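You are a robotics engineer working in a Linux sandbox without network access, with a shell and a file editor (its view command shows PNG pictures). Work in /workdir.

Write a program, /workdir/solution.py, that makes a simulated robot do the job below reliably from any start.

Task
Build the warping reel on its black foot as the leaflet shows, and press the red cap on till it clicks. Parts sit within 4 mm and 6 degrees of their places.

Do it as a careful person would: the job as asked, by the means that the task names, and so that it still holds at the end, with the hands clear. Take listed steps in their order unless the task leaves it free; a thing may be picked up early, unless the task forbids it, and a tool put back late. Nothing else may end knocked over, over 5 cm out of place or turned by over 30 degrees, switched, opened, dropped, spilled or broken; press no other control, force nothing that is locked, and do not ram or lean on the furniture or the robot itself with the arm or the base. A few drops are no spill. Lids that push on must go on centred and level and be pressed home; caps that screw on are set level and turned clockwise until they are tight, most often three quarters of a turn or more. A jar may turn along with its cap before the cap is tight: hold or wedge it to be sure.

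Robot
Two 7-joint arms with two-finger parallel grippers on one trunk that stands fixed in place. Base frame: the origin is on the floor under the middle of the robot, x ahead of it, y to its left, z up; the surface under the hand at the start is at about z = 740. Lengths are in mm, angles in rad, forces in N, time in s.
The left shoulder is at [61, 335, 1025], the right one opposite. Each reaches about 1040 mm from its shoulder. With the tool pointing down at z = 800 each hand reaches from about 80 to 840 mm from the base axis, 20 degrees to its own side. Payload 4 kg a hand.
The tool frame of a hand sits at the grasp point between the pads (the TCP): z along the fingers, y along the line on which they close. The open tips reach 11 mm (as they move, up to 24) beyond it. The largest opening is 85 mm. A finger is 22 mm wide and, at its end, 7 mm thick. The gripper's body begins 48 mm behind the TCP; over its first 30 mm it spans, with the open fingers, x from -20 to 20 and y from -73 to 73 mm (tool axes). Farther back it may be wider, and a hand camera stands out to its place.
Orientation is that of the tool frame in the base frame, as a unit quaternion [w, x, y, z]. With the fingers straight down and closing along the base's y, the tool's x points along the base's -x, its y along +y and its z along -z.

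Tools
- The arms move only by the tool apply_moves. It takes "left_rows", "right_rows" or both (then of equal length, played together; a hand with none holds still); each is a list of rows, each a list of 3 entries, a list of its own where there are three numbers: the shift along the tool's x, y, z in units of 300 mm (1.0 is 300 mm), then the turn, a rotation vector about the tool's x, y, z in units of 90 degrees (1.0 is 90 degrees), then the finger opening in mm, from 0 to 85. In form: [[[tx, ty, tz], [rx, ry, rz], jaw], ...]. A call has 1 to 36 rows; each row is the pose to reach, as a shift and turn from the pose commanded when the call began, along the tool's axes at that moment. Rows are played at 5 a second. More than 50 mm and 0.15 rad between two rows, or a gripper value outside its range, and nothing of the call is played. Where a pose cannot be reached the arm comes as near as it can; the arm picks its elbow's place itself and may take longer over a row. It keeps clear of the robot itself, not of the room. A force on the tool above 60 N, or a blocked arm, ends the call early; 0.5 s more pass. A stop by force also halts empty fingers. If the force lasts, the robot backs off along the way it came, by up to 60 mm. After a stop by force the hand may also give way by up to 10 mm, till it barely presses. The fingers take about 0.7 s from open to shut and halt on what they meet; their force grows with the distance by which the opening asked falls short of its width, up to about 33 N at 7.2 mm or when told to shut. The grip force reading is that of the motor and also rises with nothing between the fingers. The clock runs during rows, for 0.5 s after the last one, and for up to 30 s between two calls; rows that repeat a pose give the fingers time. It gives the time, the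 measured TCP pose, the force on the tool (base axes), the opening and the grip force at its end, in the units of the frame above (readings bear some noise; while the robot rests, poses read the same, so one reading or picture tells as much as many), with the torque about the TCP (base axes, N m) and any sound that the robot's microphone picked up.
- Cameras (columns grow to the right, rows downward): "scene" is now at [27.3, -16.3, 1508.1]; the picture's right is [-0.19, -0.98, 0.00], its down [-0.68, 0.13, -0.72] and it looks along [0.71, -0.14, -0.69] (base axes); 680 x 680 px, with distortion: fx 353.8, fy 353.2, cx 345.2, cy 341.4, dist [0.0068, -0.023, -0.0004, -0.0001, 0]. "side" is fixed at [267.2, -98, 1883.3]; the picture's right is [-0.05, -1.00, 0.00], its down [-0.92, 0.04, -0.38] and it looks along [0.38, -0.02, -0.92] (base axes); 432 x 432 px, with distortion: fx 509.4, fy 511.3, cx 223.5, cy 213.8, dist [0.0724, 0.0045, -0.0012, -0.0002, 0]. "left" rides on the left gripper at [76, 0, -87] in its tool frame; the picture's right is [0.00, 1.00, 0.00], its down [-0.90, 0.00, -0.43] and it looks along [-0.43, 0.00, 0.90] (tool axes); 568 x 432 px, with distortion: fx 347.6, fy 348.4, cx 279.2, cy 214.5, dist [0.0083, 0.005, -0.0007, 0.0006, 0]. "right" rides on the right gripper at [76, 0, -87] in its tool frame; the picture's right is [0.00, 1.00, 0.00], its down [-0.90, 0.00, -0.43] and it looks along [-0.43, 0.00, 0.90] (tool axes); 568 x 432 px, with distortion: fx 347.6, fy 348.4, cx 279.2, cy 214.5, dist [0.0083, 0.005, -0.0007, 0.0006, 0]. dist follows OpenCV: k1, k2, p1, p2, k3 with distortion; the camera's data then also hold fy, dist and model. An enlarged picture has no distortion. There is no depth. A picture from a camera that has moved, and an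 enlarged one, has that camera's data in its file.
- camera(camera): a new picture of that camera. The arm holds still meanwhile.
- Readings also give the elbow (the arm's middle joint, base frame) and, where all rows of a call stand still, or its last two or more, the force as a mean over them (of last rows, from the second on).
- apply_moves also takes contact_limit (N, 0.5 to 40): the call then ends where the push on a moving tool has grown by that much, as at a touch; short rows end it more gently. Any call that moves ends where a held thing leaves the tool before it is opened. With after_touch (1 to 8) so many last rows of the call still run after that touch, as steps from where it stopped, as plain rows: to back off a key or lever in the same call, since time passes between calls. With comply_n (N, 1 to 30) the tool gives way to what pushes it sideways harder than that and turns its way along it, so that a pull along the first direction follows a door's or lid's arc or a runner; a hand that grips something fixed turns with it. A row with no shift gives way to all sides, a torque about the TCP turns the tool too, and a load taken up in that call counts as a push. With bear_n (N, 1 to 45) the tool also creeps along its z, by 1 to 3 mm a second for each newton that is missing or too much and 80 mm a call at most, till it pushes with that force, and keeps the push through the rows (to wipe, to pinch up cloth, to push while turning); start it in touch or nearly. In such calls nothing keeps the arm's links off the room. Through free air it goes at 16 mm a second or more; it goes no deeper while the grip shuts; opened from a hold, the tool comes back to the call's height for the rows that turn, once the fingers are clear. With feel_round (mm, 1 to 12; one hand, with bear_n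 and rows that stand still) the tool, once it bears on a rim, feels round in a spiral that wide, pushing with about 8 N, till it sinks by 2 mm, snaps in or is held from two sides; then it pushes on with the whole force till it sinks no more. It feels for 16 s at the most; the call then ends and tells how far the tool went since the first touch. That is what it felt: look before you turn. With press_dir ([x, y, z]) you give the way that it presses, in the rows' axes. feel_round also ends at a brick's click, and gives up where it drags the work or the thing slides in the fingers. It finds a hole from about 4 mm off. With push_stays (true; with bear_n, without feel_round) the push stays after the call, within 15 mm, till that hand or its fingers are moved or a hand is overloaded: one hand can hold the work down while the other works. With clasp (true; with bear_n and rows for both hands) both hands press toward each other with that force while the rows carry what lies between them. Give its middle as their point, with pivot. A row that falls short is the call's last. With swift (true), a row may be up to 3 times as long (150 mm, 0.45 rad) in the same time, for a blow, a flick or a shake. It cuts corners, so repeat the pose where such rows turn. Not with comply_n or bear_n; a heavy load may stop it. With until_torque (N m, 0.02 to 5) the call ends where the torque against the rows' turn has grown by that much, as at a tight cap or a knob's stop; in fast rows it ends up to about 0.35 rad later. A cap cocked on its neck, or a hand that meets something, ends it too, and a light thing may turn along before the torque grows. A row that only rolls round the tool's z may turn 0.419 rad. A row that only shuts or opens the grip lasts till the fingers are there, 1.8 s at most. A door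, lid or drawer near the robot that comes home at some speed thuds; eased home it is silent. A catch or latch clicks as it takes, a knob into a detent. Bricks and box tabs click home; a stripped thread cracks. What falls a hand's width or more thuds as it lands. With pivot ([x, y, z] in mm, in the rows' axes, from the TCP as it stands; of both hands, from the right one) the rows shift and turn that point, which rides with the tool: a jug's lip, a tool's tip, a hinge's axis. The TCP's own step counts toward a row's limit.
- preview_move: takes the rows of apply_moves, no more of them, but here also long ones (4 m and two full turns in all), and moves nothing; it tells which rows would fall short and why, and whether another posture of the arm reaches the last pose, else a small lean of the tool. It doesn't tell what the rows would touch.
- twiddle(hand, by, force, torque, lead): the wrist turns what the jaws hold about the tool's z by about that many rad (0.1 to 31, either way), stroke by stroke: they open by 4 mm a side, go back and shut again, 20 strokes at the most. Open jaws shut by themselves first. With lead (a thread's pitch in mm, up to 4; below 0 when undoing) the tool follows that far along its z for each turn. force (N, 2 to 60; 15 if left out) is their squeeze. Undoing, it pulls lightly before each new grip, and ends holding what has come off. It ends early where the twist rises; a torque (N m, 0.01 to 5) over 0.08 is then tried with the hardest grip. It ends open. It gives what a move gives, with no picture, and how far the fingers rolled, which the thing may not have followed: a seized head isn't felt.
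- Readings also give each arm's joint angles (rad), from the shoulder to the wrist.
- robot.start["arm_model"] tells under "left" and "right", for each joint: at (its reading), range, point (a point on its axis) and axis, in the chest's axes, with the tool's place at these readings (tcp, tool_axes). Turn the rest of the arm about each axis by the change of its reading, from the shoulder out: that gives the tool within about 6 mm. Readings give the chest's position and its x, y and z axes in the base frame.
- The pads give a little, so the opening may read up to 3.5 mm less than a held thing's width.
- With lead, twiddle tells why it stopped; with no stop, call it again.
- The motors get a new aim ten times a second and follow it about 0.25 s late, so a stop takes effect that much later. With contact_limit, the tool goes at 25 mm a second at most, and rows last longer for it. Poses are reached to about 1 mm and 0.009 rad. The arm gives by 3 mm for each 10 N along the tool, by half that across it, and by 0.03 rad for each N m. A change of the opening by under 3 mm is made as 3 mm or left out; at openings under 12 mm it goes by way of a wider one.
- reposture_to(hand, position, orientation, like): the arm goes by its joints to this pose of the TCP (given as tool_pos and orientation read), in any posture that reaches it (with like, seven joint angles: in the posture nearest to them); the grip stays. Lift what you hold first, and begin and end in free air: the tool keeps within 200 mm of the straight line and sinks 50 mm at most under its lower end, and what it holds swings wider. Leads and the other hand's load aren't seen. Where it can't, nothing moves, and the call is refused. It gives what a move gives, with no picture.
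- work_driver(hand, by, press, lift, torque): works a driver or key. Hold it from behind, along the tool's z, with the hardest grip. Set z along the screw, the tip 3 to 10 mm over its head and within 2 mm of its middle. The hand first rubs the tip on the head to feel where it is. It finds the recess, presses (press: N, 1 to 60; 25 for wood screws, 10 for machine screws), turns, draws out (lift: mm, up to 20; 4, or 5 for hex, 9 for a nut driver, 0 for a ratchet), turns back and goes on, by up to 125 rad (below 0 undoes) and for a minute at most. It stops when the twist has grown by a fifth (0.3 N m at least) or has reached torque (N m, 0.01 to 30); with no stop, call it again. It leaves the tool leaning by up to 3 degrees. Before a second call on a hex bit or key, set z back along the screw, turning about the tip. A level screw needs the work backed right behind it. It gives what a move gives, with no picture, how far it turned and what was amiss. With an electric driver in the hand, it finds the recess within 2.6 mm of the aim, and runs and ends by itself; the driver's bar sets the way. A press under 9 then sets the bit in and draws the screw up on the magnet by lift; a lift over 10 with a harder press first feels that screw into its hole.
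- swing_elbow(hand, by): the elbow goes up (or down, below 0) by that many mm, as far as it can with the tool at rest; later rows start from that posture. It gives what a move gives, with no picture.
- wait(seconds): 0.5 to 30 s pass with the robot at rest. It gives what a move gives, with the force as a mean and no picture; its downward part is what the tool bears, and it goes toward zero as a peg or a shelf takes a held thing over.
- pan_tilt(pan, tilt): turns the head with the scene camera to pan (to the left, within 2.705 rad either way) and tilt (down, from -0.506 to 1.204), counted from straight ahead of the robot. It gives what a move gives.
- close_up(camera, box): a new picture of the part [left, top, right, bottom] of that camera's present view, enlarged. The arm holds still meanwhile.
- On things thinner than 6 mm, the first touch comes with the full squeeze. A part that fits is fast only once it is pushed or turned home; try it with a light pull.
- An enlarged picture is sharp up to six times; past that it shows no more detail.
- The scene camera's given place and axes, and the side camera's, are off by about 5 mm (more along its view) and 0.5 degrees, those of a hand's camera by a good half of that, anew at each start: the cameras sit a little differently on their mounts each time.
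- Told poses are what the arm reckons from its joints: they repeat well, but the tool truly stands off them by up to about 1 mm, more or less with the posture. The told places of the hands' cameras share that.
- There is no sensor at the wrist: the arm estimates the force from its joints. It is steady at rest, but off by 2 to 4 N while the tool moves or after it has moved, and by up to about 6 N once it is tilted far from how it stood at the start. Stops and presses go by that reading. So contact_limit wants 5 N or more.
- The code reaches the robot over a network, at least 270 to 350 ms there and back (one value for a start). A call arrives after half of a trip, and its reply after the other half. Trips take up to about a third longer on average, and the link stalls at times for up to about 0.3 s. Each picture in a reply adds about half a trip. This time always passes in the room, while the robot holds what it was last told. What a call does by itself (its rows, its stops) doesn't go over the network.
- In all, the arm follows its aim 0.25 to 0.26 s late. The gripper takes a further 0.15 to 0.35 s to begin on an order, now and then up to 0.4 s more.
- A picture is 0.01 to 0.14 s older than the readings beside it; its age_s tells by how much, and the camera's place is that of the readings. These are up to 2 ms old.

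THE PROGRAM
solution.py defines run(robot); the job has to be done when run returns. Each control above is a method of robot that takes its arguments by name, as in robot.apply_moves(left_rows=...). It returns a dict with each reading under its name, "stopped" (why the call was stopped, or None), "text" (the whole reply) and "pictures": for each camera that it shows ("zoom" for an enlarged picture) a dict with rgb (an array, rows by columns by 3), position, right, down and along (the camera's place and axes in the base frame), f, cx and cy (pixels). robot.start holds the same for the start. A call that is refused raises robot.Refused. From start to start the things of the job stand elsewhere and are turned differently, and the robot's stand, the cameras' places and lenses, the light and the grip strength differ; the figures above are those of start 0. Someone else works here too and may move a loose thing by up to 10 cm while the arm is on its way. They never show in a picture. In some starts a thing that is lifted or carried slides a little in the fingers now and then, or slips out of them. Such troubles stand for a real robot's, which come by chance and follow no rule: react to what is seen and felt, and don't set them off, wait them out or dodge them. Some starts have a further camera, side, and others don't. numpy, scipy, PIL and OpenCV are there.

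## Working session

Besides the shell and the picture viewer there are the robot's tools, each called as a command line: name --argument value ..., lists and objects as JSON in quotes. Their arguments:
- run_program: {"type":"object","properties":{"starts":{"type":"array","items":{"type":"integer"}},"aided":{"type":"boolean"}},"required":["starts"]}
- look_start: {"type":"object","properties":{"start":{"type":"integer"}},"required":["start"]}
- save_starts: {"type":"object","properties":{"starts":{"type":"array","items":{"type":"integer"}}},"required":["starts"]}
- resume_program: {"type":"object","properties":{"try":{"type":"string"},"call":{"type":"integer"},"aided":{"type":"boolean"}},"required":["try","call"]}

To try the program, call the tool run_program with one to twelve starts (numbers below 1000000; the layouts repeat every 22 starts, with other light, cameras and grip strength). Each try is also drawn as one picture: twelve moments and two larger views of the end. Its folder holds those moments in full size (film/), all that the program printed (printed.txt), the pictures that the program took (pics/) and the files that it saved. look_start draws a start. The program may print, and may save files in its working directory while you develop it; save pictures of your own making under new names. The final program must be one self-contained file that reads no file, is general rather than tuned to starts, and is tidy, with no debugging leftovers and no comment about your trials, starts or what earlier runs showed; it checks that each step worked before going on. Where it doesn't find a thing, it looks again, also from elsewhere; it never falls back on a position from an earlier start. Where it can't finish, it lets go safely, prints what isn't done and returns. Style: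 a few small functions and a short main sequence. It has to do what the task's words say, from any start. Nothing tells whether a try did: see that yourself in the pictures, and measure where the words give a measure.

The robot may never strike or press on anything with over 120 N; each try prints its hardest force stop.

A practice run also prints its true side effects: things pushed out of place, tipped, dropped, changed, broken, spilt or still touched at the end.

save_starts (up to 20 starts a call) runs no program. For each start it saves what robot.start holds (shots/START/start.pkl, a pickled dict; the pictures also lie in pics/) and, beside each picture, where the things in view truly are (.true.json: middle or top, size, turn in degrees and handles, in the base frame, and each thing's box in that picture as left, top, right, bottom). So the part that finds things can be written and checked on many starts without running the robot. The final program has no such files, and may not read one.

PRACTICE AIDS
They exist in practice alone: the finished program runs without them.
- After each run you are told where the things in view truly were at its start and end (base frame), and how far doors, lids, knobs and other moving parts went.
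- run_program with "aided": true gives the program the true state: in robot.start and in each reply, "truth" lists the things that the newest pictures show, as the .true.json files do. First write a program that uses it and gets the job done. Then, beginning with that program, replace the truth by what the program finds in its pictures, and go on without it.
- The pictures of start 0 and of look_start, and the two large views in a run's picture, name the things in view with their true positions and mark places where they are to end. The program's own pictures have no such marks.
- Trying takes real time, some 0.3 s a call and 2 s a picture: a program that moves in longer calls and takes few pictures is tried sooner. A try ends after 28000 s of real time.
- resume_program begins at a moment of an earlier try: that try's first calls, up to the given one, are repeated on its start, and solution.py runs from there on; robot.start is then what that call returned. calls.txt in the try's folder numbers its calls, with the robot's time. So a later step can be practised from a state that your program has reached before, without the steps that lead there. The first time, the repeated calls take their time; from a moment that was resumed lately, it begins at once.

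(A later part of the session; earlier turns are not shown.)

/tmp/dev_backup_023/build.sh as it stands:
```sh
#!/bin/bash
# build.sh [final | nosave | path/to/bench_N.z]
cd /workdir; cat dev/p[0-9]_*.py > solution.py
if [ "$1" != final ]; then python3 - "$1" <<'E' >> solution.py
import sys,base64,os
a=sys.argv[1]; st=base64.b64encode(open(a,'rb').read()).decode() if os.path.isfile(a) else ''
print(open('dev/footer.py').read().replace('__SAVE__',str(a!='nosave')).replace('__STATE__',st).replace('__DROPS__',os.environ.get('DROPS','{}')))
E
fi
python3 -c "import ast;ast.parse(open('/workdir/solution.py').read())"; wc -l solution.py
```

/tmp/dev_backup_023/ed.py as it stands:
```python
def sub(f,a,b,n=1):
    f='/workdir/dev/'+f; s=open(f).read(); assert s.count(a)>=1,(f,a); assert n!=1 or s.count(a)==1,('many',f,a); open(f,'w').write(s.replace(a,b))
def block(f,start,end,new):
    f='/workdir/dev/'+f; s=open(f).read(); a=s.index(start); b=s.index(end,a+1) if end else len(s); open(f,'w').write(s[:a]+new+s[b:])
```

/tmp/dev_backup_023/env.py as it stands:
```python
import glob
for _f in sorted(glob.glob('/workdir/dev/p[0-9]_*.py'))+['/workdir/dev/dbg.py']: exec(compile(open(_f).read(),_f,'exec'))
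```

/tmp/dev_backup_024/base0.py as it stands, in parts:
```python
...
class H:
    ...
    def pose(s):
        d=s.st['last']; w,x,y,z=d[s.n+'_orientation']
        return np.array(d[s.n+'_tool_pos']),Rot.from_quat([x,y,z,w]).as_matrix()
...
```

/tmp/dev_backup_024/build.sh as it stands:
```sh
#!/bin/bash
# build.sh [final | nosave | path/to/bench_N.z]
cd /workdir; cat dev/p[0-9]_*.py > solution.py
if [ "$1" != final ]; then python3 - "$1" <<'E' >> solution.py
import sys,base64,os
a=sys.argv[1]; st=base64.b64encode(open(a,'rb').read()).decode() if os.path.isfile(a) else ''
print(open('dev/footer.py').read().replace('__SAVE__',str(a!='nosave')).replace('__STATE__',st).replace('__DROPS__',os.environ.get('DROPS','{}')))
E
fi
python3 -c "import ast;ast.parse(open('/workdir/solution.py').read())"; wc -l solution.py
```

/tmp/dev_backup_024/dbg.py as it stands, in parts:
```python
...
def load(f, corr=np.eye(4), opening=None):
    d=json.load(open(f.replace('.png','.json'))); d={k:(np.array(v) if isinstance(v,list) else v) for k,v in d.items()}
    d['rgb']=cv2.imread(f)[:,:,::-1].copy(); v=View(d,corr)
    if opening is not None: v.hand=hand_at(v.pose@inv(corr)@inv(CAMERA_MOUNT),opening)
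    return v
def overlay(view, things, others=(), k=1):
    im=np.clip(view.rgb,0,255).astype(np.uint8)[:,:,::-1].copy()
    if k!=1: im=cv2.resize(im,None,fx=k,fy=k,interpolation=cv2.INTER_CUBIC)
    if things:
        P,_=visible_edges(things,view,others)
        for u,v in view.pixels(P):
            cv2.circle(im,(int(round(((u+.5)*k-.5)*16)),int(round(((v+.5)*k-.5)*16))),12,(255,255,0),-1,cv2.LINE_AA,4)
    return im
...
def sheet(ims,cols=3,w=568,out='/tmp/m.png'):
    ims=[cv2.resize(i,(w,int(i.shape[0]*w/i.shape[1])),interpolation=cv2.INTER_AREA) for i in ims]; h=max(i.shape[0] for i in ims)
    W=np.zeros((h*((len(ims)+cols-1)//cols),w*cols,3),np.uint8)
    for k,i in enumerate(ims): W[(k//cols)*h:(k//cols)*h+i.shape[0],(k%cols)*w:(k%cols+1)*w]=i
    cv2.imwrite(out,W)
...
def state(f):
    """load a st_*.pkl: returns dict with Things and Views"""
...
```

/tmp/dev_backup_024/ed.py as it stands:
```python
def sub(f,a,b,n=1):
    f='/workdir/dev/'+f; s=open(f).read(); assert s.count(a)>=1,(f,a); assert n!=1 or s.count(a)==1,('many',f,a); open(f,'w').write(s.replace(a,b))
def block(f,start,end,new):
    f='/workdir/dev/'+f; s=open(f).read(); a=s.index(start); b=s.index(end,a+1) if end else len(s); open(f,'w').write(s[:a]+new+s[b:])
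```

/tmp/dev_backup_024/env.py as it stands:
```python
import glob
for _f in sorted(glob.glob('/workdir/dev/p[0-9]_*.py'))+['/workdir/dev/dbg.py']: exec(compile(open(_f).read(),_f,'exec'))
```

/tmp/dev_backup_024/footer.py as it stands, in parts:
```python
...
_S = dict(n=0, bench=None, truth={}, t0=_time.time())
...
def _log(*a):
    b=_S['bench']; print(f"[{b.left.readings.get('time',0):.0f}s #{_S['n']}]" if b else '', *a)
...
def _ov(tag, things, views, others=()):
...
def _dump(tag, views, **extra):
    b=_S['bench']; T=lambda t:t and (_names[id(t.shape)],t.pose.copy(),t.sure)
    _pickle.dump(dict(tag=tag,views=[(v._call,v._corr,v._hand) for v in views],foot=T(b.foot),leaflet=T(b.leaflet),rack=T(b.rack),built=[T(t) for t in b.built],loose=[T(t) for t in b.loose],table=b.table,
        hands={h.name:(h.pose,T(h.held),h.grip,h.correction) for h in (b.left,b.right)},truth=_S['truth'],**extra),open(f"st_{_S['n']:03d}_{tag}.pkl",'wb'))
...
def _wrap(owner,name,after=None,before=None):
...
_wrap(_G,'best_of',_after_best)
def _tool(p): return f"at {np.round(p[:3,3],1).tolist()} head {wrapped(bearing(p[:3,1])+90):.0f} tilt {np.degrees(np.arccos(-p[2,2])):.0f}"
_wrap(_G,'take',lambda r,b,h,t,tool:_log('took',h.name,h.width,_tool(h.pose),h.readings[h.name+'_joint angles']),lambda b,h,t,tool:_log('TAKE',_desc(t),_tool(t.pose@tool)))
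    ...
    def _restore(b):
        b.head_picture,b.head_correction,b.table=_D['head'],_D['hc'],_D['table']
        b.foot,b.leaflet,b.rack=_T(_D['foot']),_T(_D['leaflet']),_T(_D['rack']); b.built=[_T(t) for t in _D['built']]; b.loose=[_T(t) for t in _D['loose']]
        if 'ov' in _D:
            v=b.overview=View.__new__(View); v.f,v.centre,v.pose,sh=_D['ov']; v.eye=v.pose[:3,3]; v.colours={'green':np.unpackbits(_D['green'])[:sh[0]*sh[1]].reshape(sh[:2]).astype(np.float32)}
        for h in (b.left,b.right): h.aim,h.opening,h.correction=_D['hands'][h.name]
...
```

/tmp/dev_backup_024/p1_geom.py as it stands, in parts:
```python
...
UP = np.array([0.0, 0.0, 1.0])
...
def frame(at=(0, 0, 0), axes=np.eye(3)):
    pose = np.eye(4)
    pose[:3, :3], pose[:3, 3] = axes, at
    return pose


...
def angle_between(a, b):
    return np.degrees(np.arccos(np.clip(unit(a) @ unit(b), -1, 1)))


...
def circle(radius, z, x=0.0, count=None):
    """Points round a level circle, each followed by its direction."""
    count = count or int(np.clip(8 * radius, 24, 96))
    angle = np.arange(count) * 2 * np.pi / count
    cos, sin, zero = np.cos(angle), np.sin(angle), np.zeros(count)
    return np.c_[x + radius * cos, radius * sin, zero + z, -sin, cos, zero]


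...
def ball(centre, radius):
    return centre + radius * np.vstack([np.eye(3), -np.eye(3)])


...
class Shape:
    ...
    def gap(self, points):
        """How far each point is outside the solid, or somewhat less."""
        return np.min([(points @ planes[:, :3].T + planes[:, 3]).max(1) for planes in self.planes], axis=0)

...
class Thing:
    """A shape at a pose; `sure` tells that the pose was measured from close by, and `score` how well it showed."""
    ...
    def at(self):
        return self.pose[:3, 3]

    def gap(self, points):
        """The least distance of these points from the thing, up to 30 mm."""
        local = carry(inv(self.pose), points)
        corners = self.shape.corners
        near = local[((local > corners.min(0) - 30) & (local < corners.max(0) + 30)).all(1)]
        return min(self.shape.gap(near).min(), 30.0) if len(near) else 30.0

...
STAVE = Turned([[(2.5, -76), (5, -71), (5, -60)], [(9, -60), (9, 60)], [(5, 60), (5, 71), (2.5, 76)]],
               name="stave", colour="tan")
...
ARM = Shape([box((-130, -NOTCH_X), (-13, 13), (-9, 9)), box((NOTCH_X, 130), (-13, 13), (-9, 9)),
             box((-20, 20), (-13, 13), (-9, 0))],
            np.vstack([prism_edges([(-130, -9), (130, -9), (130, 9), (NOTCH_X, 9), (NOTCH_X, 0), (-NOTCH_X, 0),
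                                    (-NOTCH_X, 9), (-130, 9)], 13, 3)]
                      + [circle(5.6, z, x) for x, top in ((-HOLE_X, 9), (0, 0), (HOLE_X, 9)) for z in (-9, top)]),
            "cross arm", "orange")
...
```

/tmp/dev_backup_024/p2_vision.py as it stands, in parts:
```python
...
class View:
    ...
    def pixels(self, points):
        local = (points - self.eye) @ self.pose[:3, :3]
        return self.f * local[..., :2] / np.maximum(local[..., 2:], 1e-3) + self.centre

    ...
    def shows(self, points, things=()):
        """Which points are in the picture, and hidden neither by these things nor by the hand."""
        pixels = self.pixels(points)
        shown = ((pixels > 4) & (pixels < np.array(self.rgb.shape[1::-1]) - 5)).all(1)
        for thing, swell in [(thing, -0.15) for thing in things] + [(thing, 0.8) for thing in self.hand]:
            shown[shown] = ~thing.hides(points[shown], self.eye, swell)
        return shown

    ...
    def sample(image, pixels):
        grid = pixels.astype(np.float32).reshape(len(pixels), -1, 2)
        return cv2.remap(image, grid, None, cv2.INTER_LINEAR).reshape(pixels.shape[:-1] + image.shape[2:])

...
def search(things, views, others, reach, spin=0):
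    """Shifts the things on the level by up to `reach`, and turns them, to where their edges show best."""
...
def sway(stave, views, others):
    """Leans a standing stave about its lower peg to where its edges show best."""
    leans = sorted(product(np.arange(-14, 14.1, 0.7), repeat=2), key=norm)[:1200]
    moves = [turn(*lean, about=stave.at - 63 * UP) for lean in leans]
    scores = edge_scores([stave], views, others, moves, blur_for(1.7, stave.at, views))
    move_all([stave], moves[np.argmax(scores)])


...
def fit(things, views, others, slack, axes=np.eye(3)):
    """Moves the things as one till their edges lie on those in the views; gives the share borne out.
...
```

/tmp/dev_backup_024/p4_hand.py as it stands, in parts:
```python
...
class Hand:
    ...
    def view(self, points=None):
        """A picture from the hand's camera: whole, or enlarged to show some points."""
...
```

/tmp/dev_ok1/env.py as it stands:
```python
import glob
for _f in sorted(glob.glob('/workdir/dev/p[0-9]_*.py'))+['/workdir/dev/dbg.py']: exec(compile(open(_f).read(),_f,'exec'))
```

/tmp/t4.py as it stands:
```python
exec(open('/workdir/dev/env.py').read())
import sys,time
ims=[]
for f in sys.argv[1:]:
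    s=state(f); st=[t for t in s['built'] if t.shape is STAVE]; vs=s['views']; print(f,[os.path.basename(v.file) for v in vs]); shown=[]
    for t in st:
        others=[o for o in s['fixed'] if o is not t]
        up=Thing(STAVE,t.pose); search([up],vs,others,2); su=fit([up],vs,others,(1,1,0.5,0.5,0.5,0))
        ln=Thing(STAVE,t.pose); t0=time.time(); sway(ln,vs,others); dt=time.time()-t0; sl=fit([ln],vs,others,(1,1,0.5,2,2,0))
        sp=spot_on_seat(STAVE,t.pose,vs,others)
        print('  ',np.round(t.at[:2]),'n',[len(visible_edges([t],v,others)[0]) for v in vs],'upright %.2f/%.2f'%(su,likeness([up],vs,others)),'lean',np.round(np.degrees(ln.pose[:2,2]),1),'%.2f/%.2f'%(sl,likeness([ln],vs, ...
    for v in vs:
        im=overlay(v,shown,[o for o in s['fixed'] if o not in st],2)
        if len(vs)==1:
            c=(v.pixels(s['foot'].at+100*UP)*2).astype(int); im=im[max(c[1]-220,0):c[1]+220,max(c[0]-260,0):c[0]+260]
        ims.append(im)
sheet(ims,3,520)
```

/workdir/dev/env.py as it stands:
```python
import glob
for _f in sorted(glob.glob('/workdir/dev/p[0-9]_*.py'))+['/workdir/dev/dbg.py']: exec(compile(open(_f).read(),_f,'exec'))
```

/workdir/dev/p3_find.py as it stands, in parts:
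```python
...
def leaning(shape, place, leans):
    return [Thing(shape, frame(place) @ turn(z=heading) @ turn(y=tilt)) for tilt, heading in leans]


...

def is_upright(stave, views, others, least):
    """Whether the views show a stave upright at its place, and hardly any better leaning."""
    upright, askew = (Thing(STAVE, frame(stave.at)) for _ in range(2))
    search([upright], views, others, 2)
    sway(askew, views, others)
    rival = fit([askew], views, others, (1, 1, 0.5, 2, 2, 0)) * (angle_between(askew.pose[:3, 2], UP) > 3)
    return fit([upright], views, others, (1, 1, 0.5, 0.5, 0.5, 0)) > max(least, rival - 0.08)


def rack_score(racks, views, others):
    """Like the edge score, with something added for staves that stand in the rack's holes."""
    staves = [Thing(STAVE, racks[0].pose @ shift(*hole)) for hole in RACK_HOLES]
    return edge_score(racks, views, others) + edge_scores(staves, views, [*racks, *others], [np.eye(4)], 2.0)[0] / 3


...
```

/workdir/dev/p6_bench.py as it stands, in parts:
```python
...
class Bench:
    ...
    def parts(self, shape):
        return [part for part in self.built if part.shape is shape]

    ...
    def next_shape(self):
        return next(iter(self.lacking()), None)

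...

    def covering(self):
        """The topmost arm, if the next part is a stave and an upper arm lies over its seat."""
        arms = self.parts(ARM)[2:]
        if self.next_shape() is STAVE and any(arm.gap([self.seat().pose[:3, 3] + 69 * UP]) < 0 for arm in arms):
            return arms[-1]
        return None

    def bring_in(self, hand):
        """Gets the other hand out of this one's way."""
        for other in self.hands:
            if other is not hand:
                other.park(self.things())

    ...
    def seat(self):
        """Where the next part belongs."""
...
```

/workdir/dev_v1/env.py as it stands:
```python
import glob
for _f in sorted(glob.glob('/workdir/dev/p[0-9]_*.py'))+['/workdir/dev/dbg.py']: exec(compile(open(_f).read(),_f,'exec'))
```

```bash
cd /workdir; OMP_NUM_THREADS=2 python3 /tmp/t4.py runs/023_start10/st_231_scan_ARM.pkl runs/023_start11/st_204_scan_ARM.pkl runs/024_start14/st_312_scan_ARM.pkl
```

```text
runs/023_start10/st_231_scan_ARM.pkl ['271_zoom.json']
   [ 611. -261.] n [306] upright 0.20/0.16 lean [-1.2 -8.1] 0.39/0.40 spot [] 0.04
   [585. -30.] n [306] upright 0.49/0.40 lean [ 9.9 -0.4] 0.57/0.47 spot [] 0.04
   [ 713. -135.] n [306] upright 0.57/0.57 lean [0.1 1.3] 0.61/0.59 spot stave at [ 713.38 -134.05  851.79] yaw 29.92 axis [-0.1  1.3] 0.04
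   [ 482. -157.] n [310] upright 0.77/0.70 lean [-0.1  1.5] 0.78/0.71 spot stave at [ 483.31 -155.49  853.14] yaw 75.29 axis [-0.3  1.5] 0.04
runs/023_start11/st_204_scan_ARM.pkl ['241_zoom.json']
   [706. -55.] n [305] upright 0.54/0.47 lean [-4.   1.7] 0.56/0.52 spot stave at [702.33 -53.37 851.65] yaw 15.98 axis [-4.3  1.7] 0.04
   [620. 158.] n [306] upright 0.67/0.62 lean [0.4 0.5] 0.67/0.61 spot stave at [619.25 156.69 852.33] yaw 16.16 axis [0.9 0.7] 0.04
   [771.  95.] n [305] upright 0.48/0.44 lean [-8.6  1.3] 0.58/0.52 spot stave at [762.39  94.   852.  ] yaw 15.27 axis [-8.2  0.9] 0.04
runs/024_start14/st_312_scan_ARM.pkl ['356_zoom.json']
   [ 707. -233.] n [127] upright 0.62/0.31 lean [-11.5   5.2] 0.43/0.39 spot [] 0.04
   [674.  -3.] n [127] upright 0.67/0.34 lean [-0.1 -1.9] 0.63/0.32 spot [] 0.04
   [ 806. -103.] n [56] upright 0.77/0.39 lean [-2.8 -0.4] 0.58/0.29 spot [] 0.03
   [ 576. -135.] n [126] upright 0.73/0.36 lean [-2.6  0.7] 0.71/0.35 spot [] 0.03
```

View /tmp/m.png

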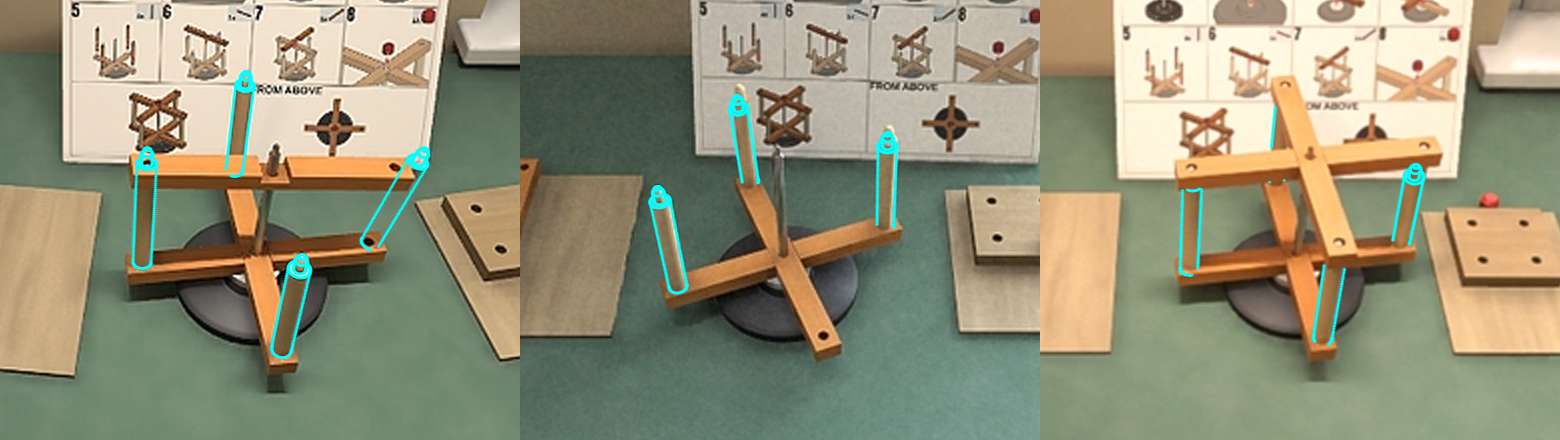

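```bash
cd /workdir/dev; cat > /tmp/e2.py <<'E'
from ed import *
sub('footer.py','''def _tool(p):''','''def _after_upright(r,stave,views,others,least):
    up,ln=Thing(STAVE,frame(stave.at)),Thing(STAVE,frame(stave.at)); search([up],views,others,2); sway(ln,views,others)
    a=fit([up],views,others,(1,1,0.5,0.5,0.5,0)); b=fit([ln],views,others,(1,1,0.5,2,2,0))
    _log('   upright?',r,len(views),np.round(stave.at[:2]),round(a,2),'lean',np.round(np.degrees(ln.pose[:2,2]),1),round(b,2))
    if not r or len(views)>1: _ov('upright',[ln],views,others)
    if stave is _S['bench'].parts(STAVE)[0] or len(views)>1: _dump('upright',views)
_wrap(_G,'is_upright',_after_upright)
def _tool(p):''')
E
PYTHONPATH=. python3 /tmp/e2.py; ./build.sh runs/024_start19/bench_234.z; sed -n 232,238p /workdir/runs/024_start19/calls.txt | cut -c1-150
```

```text
2045 solution.py
232 513.4 s apply_moves
233 518.5 s apply_moves
234 519.8 s wait
235 524.3 s apply_moves
236 524.7 s close_up
237 535.0 s apply_moves
238 535.3 s camera
```

resume_program --try "024_start19" --call 234

```text
start 19: the program ran to its end; ended at 778 s after 118 calls; force stops 0; side effects: none; picture: runs/025_start19/film.png
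truly, at the start (base frame, mm): reel foot middle [686.0, -42.0, 841.0], turned -19.0 degrees; cross arm middle [646.0, 187.0, 755.0], turned -163.0 degrees; cross arm middle [670.0, 259.0, 755.0], turned 4.0 degrees; cross arm middle [667.0, 315.0, 755.0], turned 4.0 degrees; cross arm middle [664.0, 371.0, 755.0], turned 4.0 degrees; reel stave middle [681.0, -249.0, 824.0], turned -87.0 degrees; reel stave middle [684.0, -308.0, 824.0], turned -87.0 degrees; reel stave middle [739.0, -246.0, 824.0], turned -87.0 degrees; reel stave middle [742.0, -306.0, 824.0], turned -87.0 degrees; white bearing ring middle [601.0, -244.0, 750.0], turned -87.0 degrees; red end cap middle [764.0, -174.0, 749.0], turned -172.0 degrees; arm board middle [669.0, 287.0, 743.0], turned -86.0 degrees; blue towel middle [590.0, 566.0, 766.0], its own corners [[534.0, 480.0, 749.0], [567.0, 535.0, 741.0], [625.0, 650.0, 741.0], [530.0, 530.0, 754.0]], 16% lying open
truly, at the end (base frame, mm): reel foot middle [686.0, -42.0, 841.0], turned -19.0 degrees; cross arm middle [687.0, -41.0, 783.0], turned 130.0 degrees; cross arm middle [687.0, -41.0, 783.0], turned 40.0 degrees; cross arm middle [687.0, -41.0, 921.0], turned -50.0 degrees; cross arm middle [687.0, -41.0, 921.0], turned 40.0 degrees; reel stave middle [761.0, -129.0, 852.0], turned -29.0 degrees; reel stave middle [775.0, 32.0, 852.0], turned -129.0 degrees; reel stave middle [613.0, 47.0, 852.0], turned -16.0 degrees; reel stave middle [598.0, -115.0, 852.0], turned -83.0 degrees; white bearing ring middle [687.0, -41.0, 770.0], turned -103.0 degrees; red end cap middle [686.0, -42.0, 941.0], turned 128.0 degrees; blue towel middle [590.0, 566.0, 766.0], its own corners [[534.0, 480.0, 749.0], [567.0, 535.0, 741.0],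 [625.0, 650.0, 741.0], [530.0, 530.0, 754.0]], 16% lying open
40.5, 740.0] yaw 0.0 lean [0.0, -0.0] True 0.59
[668s #307]    fit measure_seat x [686.8, -40.4, 740.0] yaw -0.0 lean [0.0, -0.0] True 0.52
[668s #307] seat [686.8 -40.4 921. ] at [624.2, -54.6, 980.7] head 39 tilt 48 [1.187, 1.042, 0.744, 0.834, 0.215, 1.314, -1.508]
[672s #308] over: off [-0.2  0.1 37.7]
[682s #310]    PRESS {'contact_limit': 16} [643.8 -76.7 949.5] [644.1 -76.3 950.4] [0.1, -0.3, -1.5] None
[690s #311]    PRESS {'contact_limit': 16} [643.8 -76.7 941. ] [644.2 -76.5 941.4] [0.6, -2.0, -1.4] None
[691s #312] lowered: True off [-0.1 -0.1  1.5] [0.5, -1.2, 2.7]
[695s #314]    let go [-0.3  0.2 -3.1]
[695s #315]    seated? cross arm [687.7, -40.3, 921.3] yaw 39.7 lean [-0.7, -0.3] DOWN 0.85 1.0
[697s #316] SAVED 9 built
[707s #319]    fit follow_foot foot [685.9, -42.2, 740.0] yaw 0.0 lean [-0.0, -0.0] True 0.69
[707s #319]    upright? True 1 [ 761. -130.] 0.73 lean [-1.7 -0.2] 0.72
[707s #319]    upright? True 1 [611.  46.] 0.82 lean [-1.  -0.2] 0.82
[707s #319]    upright? True 1 [ 596. -115.] 0.82 lean [-2.6  0.4] 0.82
[707s #319]    upright? True 1 [776.  32.] 0.8 lean [-3.5 -0.6] 0.78
[718s #323]    fit inspect rack [671.9, -279.4, 740.0] yaw 2.5 lean [0.0, 0.0] True 0.82
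[718s #323] scan 2 cap sure
[718s #323]       cap [763.6, -174.3, 749.3] yaw 0.0 lean [0.4, -0.4] True 0.84
[718s #323]    CPU plan 3.0
[718s #323] TAKE cap [763.6, -174.3, 749.3] yaw 0.0 lean [0.4, -0.4] at [762.0, -182.3, 767.0] head 78 tilt 42
[724s #325]    fit take cap [763.0, -174.2, 750.1] yaw 0.1 lean [0.8, 0.2] True 0.84
[739s #334] took right 21.8 at [761.9, -182.0, 813.1] head 78 tilt 42 [-0.223, 1.197, -0.398, 0.892, -0.414, 1.028, 1.649]
[746s #337] held cap [654.7, -52.9, 967.2] yaw -59.9 lean [0.4, 2.7] moved [-2.3 -0.3  1.9] [-2.8  0.4 -0. ] 0.81
[746s #337]    fit follow_foot foot [685.9, -41.8, 740.0] yaw 0.0 lean [0.0, 0.0] True 0.8
[746s #337]    fit measure_seat x [686.3, -41.5, 740.1] yaw -0.0 lean [0.0, 0.0] True 0.76
[746s #337] seat [686.3 -41.5 941. ] at [649.4, -55.0, 983.6] head 18 tilt 42 [0.815, 0.496, 0.468, 1.744, -0.452, 0.234, 0.232]
[756s #343] over: off [-0.2 -0.  18. ]
[759s #344] lowered: True off [-0.7 -0.7  2.1] [-3.4, 0.0, 5.6]
[759s #345]    SOUND 'heard' snap ['heard: snap']
[761s #345]    PRESS {'bear_n': 14} [680.9 -44.4 955.7] [680.4 -45.  957.9] [-6.9, -1.7, 13.8] None
[763s #346]    PRESS {'bear_n': 2} [680.4 -45.  957.9] [680.7 -44.9 957.9] [0.7, 1.6, 2.1] None
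[768s #349] SAVED 10 built
[778s #352] END wall 1359 cpu 30
```

```bash
cd /workdir; head -70 runs/025_start19/printed.txt | cut -c1-170
```

```text
[524s #236]    fit follow_foot foot [685.9, -42.4, 740.0] yaw 0.0 lean [-0.0, -0.0] True 0.68
[524s #236]    upright? True 1 [ 761. -130.] 0.75 lean [-1.  0.] 0.72
[524s #236]    upright? True 1 [610.  46.] 0.81 lean [-0.1 -0.1] 0.81
[524s #236]    upright? False 1 [775.  29.] 0.42 lean [-9.5  1.1] 0.69
[533s #240]    upright? False 2 [775.  29.] 0.27 lean [-10.1   1.4] 0.66
[533s #240]    seated? stave [764.5, 33.6, 854.3] yaw 0.1 lean [-10.2, 1.1] 0.63 1.0
[533s #240] scan 2 stave sure
[533s #240]       stave [764.5, 33.6, 854.3] yaw 0.1 lean [-10.2, 1.1] True 0.63
[533s #240]       rack [671.2, -280.1, 740.0] yaw 2.5 lean [-0.0, 0.0] False 0.79
[533s #240] TAKE stave [764.5, 33.6, 854.3] yaw 0.1 lean [-10.2, 1.1] at [753.2, 35.5, 902.4] head -21 tilt 38
[537s #242]    fit take stave [764.4, 33.8, 854.1] yaw -0.0 lean [-9.9, 1.1] True 0.72
[548s #247] took left 17.9 at [746.1, 36.7, 946.7] head -21 tilt 38 [0.291, 0.749, -0.271, 1.325, 0.583, 0.483, -0.489]
[549s #250] held stave [756.4, 38.5, 883.8] yaw -0.0 lean [-0.1, 0.2] moved [0.5 0.4 0.9] [-0.1 -0.1  0. ] 0.75
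[549s #250]    fit follow_foot foot [686.1, -41.1, 740.0] yaw 0.0 lean [0.0, -0.0] True 0.72
[549s #250]    fit measure_seat x [776.0, 33.2, 783.7] yaw 39.6 lean [0.0, 0.0] True 0.56
[549s #250] seat [776.   33.2 852. ] at [754.0, 38.9, 933.0] head -21 tilt 28 [0.225, 0.866, -0.401, 1.07, 0.471, 0.787, -0.312]
[559s #256] over: off [ 0.1  0.2 24.8]
[562s #257] lowered: True off [ 0.4 -0.7 -1. ] [2.4, -0.9, 2.5]
[566s #260]    seated? stave [776.0, 33.3, 853.2] yaw -0.0 lean [0.2, 0.0] 0.76 1.0
Traceback (most recent call last):
  File "solution.py", line 1944, in g
    try: after(r,*a,**k)
         ~~~~~^^^^^^^^^^
  File "solution.py", line 1993, in <lambda>
    _wrap(_G,'put_on',lambda r,b,h:h.held or _save(r,b,None)); _wrap(Bench,'get_ready',lambda r,b:_save(r,b,None))
                                             ~~~~~^^^^^^^^^^
  File "solution.py", line 1989, in _save
    d=dict(green=np.packbits(b.overview.colours['green']>0),ov=(b.overview.f,b.overview.centre,b.overview.pose,b.overview.rgb.shape),start=st,head=small(b.head_picture),h
                                                                                                               ^^^^^^^^^^^^^^
AttributeError: 'View' object has no attribute 'rgb'
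[574s #263]    fit follow_foot foot [685.9, -42.4, 740.0] yaw 0.0 lean [-0.0, -0.0] True 0.7
[574s #263]    upright? True 1 [ 761. -131.] 0.75 lean [-1.1  0.1] 0.73
[574s #263]    upright? True 1 [611.  46.] 0.81 lean [-0.1 -0.1] 0.81
[574s #263]    upright? True 1 [ 596. -115.] 0.83 lean [-0.1 -0.1] 0.83
[574s #263]    upright? True 1 [776.  32.] 0.69 lean [-0.2 -0.2] 0.69
[574s #264]    fit follow_foot foot [686.0, -41.9, 740.0] yaw 0.0 lean [0.0, 0.0] True 0.65
[574s #264] scan 1 cross arm 
[574s #264]       cross arm [666.1, 369.6, 755.0] yaw 3.2 lean [-0.0, 0.0] DOWN False 0.85
[574s #264]       cross arm [679.0, 231.8, 755.0] yaw -7.8 lean [0.0, -0.0] False 0.8
[574s #264]    CPU scan 2.3
[574s #264] scan 1 bearing ring 
[574s #264] scan 1 cap 
[574s #264]       cap [759.3, -173.9, 751.0] yaw 0.0 lean [0.0, 0.0] False 0.82
[574s #264] scan 1 stave 
[574s #264]       rack [670.5, -278.7, 740.0] yaw 2.3 lean [0.0, -0.0] False 0.86
[587s #268]    fit inspect rack [670.5, -278.7, 740.0] yaw 2.3 lean [0.0, -0.0] False 0.0
[587s #268] scan 2 cross arm sure
[587s #268]       cross arm [663.3, 371.0, 756.4] yaw 3.4 lean [-0.2, 1.0] DOWN True 0.84
[587s #268]       cross arm [676.9, 233.7, 756.5] yaw -7.5 lean [0.2, -0.5] True 0.78
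[587s #268]    CPU scan 3.3
[587s #268] TAKE cross arm [676.9, 233.7, 756.5] yaw -7.5 lean [0.2, -0.5] at [624.4, 240.4, 774.9] head -8 tilt 35
[593s #270]    fit take cross arm [676.8, 234.1, 756.4] yaw -7.6 lean [0.2, -0.4] True 0.84
[603s #276] took left 25.9 at [624.5, 241.2, 819.1] head -8 tilt 35 [0.274, 0.663, 0.154, 2.033, 0.389, -0.168, -0.45]
[610s #279] held cross arm [710.2, -23.7, 963.2] yaw -50.1 lean [0.3, -0.1] moved [ 1.3 -0.4 -1.2] [0.3 0.2 0.2] 0.85
[610s #279]    fit follow_foot foot [686.9, -41.4, 740.0] yaw -0.0 lean [0.0, 0.0] True 0.8
[610s #279]    fit measure_seat x [687.1, -41.4, 740.1] yaw 0.0 lean [0.0, -0.0] True 0.61
[610s #279] seat [687.1 -41.4 921. ] at [675.2, 17.4, 982.4] head -50 tilt 35 [-0.059, 0.744, -0.735, 1.358, 0.333, 0.63, 0.269]
[618s #284] over: off [ 0.   0.1 38. ]
[623s #285] lowered: True off [0.9 0.1 0.2] [-0.7, -2.2, 3.1]
[627s #288]    seated? cross arm [687.5, -41.3, 920.4] yaw -50.7 lean [0.3, -0.8] 0.83 1.0
[629s #289] SAVED 8 built
[635s #291]    fit follow_foot foot [686.0, -42.4, 740.0] yaw 0.0 lean [-0.0, -0.0] True 0.68
[635s #291]    upright? True 1 [ 760. -131.] 0.74 lean [-11.6   2.9] 0.48
[635s #291]    upright? True 1 [612.  47.] 0.81 lean [-1.6 -0.1] 0.81
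[635s #291]    upright? True 1 [ 596. -115.] 0.83 lean [-0.2 -0. ] 0.83
[635s #291]    upright? True 1 [776.  32.] 0.69 lean [-0.3 -0.1] 0.69
[635s #291] TAKE cross arm [663.3, 371.0, 756.4] yaw 3.4 lean [-0.2, 1.0] DOWN at [608.7, 367.4, 773.3] head 3 tilt 48
[642s #293]    fit take cross arm [662.5, 371.7, 756.5] yaw 3.4 lean [-0.3, 1.0] DOWN True 0.91
[657s #303] took left 25.9 at [607.5, 368.0, 818.4] head 3 tilt 48 [0.241, 0.761, 0.419, 2.299, 0.272, -0.742, -0.393]
[668s #305]    travel left [0.09, 0.66] now 1.07 [1.187, 1.042, 0.744, 0.834, 0.215, 1.314, -1.508]
```

```bash
cd /workdir/dev; cat > /tmp/e3.py <<'E'
from ed import *
sub('footer.py',"v.eye=v.pose[:3,3]; v.colours=","v.eye=v.pose[:3,3]; v.rgb=np.zeros(sh,np.uint8); v.colours=")
E
PYTHONPATH=. python3 /tmp/e3.py; ./build.sh runs/024_start19/bench_327.z
```

```text
2045 solution.py
```

resume_program --try "024_start19" --call 327

```text
start 19: the program ran to its end; ended at 818 s after 35 calls; force stops 0; side effects: none; picture: runs/026_start19/film.png
truly, at the start (base frame, mm): reel foot middle [686.0, -42.0, 841.0], turned -19.0 degrees; cross arm middle [646.0, 187.0, 755.0], turned -163.0 degrees; cross arm middle [670.0, 259.0, 755.0], turned 4.0 degrees; cross arm middle [667.0, 315.0, 755.0], turned 4.0 degrees; cross arm middle [664.0, 371.0, 755.0], turned 4.0 degrees; reel stave middle [681.0, -249.0, 824.0], turned -87.0 degrees; reel stave middle [684.0, -308.0, 824.0], turned -87.0 degrees; reel stave middle [739.0, -246.0, 824.0], turned -87.0 degrees; reel stave middle [742.0, -306.0, 824.0], turned -87.0 degrees; white bearing ring middle [601.0, -244.0, 750.0], turned -87.0 degrees; red end cap middle [764.0, -174.0, 749.0], turned -172.0 degrees; arm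 board middle [669.0, 287.0, 743.0], turned -86.0 degrees; blue towel middle [590.0, 566.0, 766.0], its own corners [[534.0, 480.0, 749.0], [567.0, 535.0, 741.0], [625.0, 650.0, 741.0], [530.0, 530.0, 754.0]], 16% lying open
truly, at the end (base frame, mm): reel foot middle [686.0, -41.0, 841.0], turned -19.0 degrees; cross arm middle [686.0, -41.0, 783.0], turned 129.0 degrees; cross arm middle [686.0, -41.0, 783.0], turned 39.0 degrees; cross arm middle [687.0, -41.0, 921.0], turned -51.0 degrees; cross arm middle [687.0, -41.0, 922.0], turned 39.0 degrees; reel stave middle [759.0, -130.0, 852.0], turned -31.0 degrees; reel stave middle [763.0, 34.0, 853.0], turned -129.0 degrees; reel stave middle [614.0, 48.0, 852.0], turned -17.0 degrees; reel stave middle [598.0, -113.0, 852.0], turned -84.0 degrees; white bearing ring middle [687.0, -41.0, 770.0], turned -103.0 degrees; red end cap middle [686.0, -41.0, 941.0], turned 144.0 degrees; blue towel middle [590.0, 566.0, 766.0], its own corners [[534.0, 480.0, 749.0], [567.0, 535.0, 741.0], [625.0, 650.0, 741.0], [530.0, 530.0, 754.0]], 16% lying open
[746s #330]    fit follow_foot foot [685.9, -42.2, 740.0] yaw 0.0 lean [-0.0, -0.0] True 0.68
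[746s #330]    upright? True 1 [ 758. -132.] 0.71 lean [-2.5 -0. ] 0.69
[746s #330]    upright? True 1 [613.  48.] 0.82 lean [-1.6 -0.3] 0.82
[746s #330]    upright? True 1 [774.  30.] 0.66 lean [-7.4  1.3] 0.49
[746s #330]    upright? True 1 [ 596. -115.] 0.83 lean [-1.8  0.1] 0.81
[758s #335]    fit inspect rack [671.5, -279.5, 740.0] yaw 2.6 lean [0.0, 0.0] True 0.78
[758s #335] scan 2 cap sure
[758s #335]       cap [763.2, -174.2, 750.2] yaw 0.0 lean [-0.1, -0.4] True 0.84
[758s #335]    CPU scan 1.6
[758s #335]    CPU plan 3.9
[758s #335] TAKE cap [763.2, -174.2, 750.2] yaw 0.0 lean [-0.1, -0.4] at [759.2, -184.7, 767.9] head 69 tilt 42
[766s #337]    fit take cap [763.2, -174.1, 750.6] yaw -0.0 lean [-0.3, -0.6] True 0.86
[777s #343] took right 21.8 at [759.3, -184.7, 813.3] head 69 tilt 43 [-0.227, 1.114, -0.326, 1.093, -0.588, 0.845, 1.693]
[784s #346] held cap [657.3, -55.7, 964.9] yaw -45.0 lean [0.2, -0.5] moved [-0.8  0.5 -0.7] [-0.   0.3  0. ] 0.83
[784s #346]    fit follow_foot foot [686.0, -41.9, 740.0] yaw 0.0 lean [0.0, -0.0] True 0.75
[784s #346]    fit measure_seat x [686.4, -41.5, 740.0] yaw -0.0 lean [-0.0, -0.0] True 0.77
[784s #346] seat [686.4 -41.5 941. ] at [647.9, -61.1, 983.5] head 25 tilt 43 [0.59, 0.463, 0.237, 1.766, -0.593, 0.215, 0.541]
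[795s #352] over: off [-0.2 -0.3 18.5]
[798s #353] lowered: True off [0.3 0.3 2.2] [-4.1, 3.3, 6.4]
[798s #354]    SOUND 'heard' snap ['heard: snap']
[800s #354]    PRESS {'bear_n': 14} [676.7 -46.9 958. ] [676.7 -46.8 960.7] [-9.1, 1.3, 13.1] None
[802s #355]    PRESS {'bear_n': 2} [676.7 -46.8 960.7] [676.9 -46.7 960.8] [-4.8, 3.5, 2.0] None
[806s #358] SAVED 10 built
[813s #360]    MISSED right [-1.2 -1.1 -6.1] [-0.7 -0.4  0. ] [0.379, 0.11, 1.094, 1.868, -0.157, 0.974, 0.246] at [400.0, -560.0, 1030.0] head -30 tilt 15 22
[814s #361]    travel right [1.5, 1.48] now 1.54 [0.353, 0.124, 1.089, 1.881, -0.194, 0.951, 0.284]
[818s #362] END wall 637 cpu 13
```

```bash
cd /workdir; cat > /tmp/t7.py <<'E'
exec(open('/workdir/dev/env.py').read())
ims=[]
for f in ['runs/026_start19/st_330_upright.pkl','runs/025_start19/st_319_upright.pkl']:
    s=state(f); v=s['views'][0]; st=[t for t in s['built'] if t.shape is STAVE]
    for th in ([],st):
        im=overlay(v,th,[o for o in s['fixed'] if o not in st],2); c=(v.pixels(s['foot'].at+110*UP)*2).astype(int)
        ims.append(im[max(c[1]-400,0):c[1]+400,max(c[0]-400,0):c[0]+400])
sheet(ims,2,700)
E
python3 /tmp/t7.py
```

```text
(no output)
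```

View /tmp/m.png

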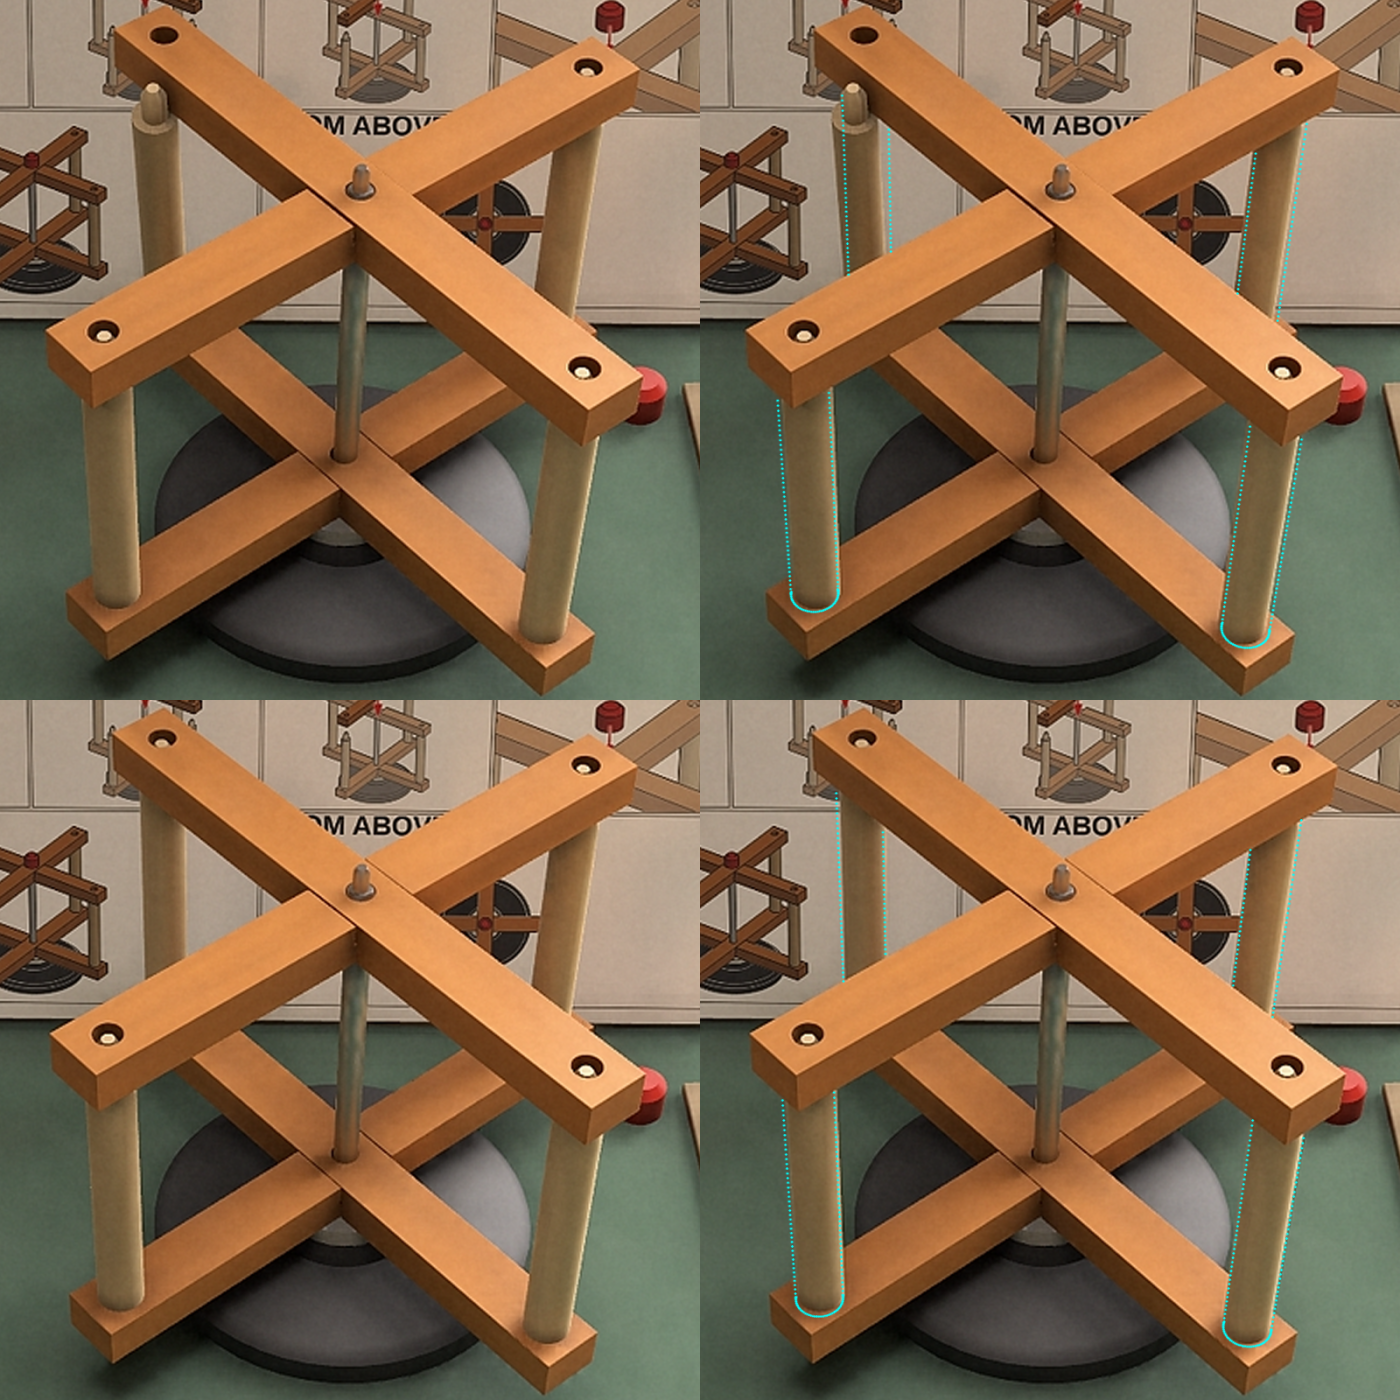

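```bash
cd /workdir/dev; cat > /tmp/e4.py <<'E'
from ed import *
block('p3_find.py','def is_upright','def rack_score','''def is_covered(stave, things):
    return any(thing.shape is ARM and thing.gap([stave.at + 69 * UP]) < 0 for thing in things)


def peg_glint(stave, view):
    """How much bluer than the arm round it the hole over a stave is. The peg's tip is pale, an empty hole dark."""
    hole, arm = (view.sample(view.rgb, view.pixels(stave.at + np.vstack([circle(r, 77)[:, :3] for r in radii])))[:, 2]
                 for radii in ((1, 2, 3, 4), (8, 10)))
    return np.quantile(hole, 0.93) / max(np.median(arm), 1)


def is_upright(stave, views, others, least):
    """Whether a stave's peg shows in the arm over it, or else its outline does, and hardly any better if leaning."""
    if is_covered(stave, others):
        return max(peg_glint(stave, view) for view in views) > 1.25
    upright, askew = (Thing(STAVE, frame(stave.at)) for _ in range(2))
    search([upright], views, others, 2)
    sway(askew, views, others)
    rival = fit([askew], views, others, (1, 1, 0.5, 2, 2, 0)) * (angle_between(askew.pose[:3, 2], UP) > 3)
    return fit([upright], views, others, (1, 1, 0.5, 0.5, 0.5, 0)) > max(least, rival - 0.08)


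''')
block('p6_bench.py','    def covering','    def bring_in','''    def covering(self):
        """The topmost arm, if the next part is a stave and an upper arm lies over its seat."""
        if self.next_shape() is STAVE and is_covered(Thing(STAVE, self.seat().pose), self.built):
            return self.parts(ARM)[-1]
        return None

''')
sub('footer.py',"round(b,2))\n    if not r or","round(b,2),'glint',is_covered(stave,others) and [round(float(peg_glint(stave,v)),2) for v in views])\n    if not r or")
E
PYTHONPATH=. python3 /tmp/e4.py; awk 'length>120 {print FILENAME": "FNR}' p[0-9]_*.py; cat > /tmp/t8.py <<'E'
exec(open('/workdir/dev/env.py').read())
for f in sorted(glob.glob('/workdir/runs/02[2-9]_*/st_*_upright.pkl')+glob.glob('/workdir/runs/02[234]_*/st_*_scan_ARM.pkl')+glob.glob('/workdir/runs/02[234]_*/st_*_held.pkl')+glob.glob('/workdir/runs/02[234]_*/st_*_seated.pkl')):
    d=pickle.load(open(f,'rb'))
    if len(d['built'])<8: continue
    s=state(f); v=s['views'][0]; st=[t for t in s['built'] if t.shape is STAVE and is_covered(t,s['built'])]
    held=[h for h in s['held'].values() if h]
    vis=[t for t in st if v.shows(t.at+ball(0,11)*(1,1,0)+78.5*UP,held).all()]
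    if vis: print(f[14:45],[round(float(peg_glint(t,v)),2) for t in vis])
E
OMP_NUM_THREADS=2 python3 /tmp/t8.py
```

```text
022_start6/st_255_held.pkl [2.01]
022_start6/st_264_seated.pkl [1.7]
022_start6/st_287_held.pkl [1.85, 1.93, 2.12]
022_start7/st_273_held.pkl [1.83]
022_start7/st_282_seated.pkl [1.48, 1.91]
022_start7/st_302_held.pkl [1.7, 1.92]
023_start11/st_277_held.pkl [1.82]
023_start11/st_290_seated.pkl [1.35]
023_start11/st_310_held.pkl [1.75, 1.76]
023_start12/st_264_held.pkl [1.77]
023_start12/st_299_held.pkl [1.93, 2.08, 1.81]
023_start13/st_259_held.pkl [1.88]
023_start13/st_268_seated.pkl [1.93, 1.98]
023_start13/st_288_held.pkl [1.86, 1.9]
023_start8/st_276_held.pkl [1.82]
023_start8/st_289_seated.pkl [1.8, 1.92]
023_start8/st_312_held.pkl [1.52, 1.79]
023_start9/st_263_held.pkl [1.9]
023_start9/st_277_seated.pkl [1.94]
023_start9/st_299_held.pkl [1.87, 1.36]
024_start14/st_297_held.pkl [1.75]
024_start14/st_309_seated.pkl [1.82, 1.35]
024_start14/st_312_scan_ARM.pkl [0.92, 1.18, 0.96, 1.42]
024_start14/st_331_held.pkl [1.86]
024_start15/st_257_held.pkl [1.86]
024_start15/st_283_held.pkl [1.46, 1.86]
024_start16/st_254_held.pkl [1.72]
024_start16/st_266_seated.pkl [1.88, 1.89]
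024_start16/st_289_held.pkl [1.95]
024_start17/st_257_held.pkl [1.88]
024_start17/st_290_held.pkl [1.89, 1.83]
024_start18/st_266_held.pkl [1.68]
024_start18/st_298_held.pkl [1.72]
024_start19/st_283_held.pkl [1.91]
024_start19/st_297_held.pkl [1.87]
024_start19/st_313_held.pkl [1.87]
024_start19/st_326_seated.pkl [1.6]
024_start19/st_345_held.pkl [1.45, 1.93, 0.97]
024_start24/st_278_held.pkl [1.84]
024_start24/st_291_seated.pkl [1.53, 2.0]
024_start24/st_309_held.pkl [1.88, 1.83]
024_start32/st_254_held.pkl [1.78]
024_start32/st_276_scan_ARM.pkl [2.0, 2.27, 2.48, 2.12]
024_start32/st_283_scan_ARM.pkl [1.95, 2.25, 2.56, 2.08]
024_start32/st_297_held.pkl [1.91, 1.86]
025_start19/st_291_upright.pkl [1.75, 2.18]
025_start19/st_319_upright.pkl [1.98, 2.18, 1.68, 2.04]
026_start19/st_330_upright.pkl [1.72, 2.2, 1.25, 1.74]
```

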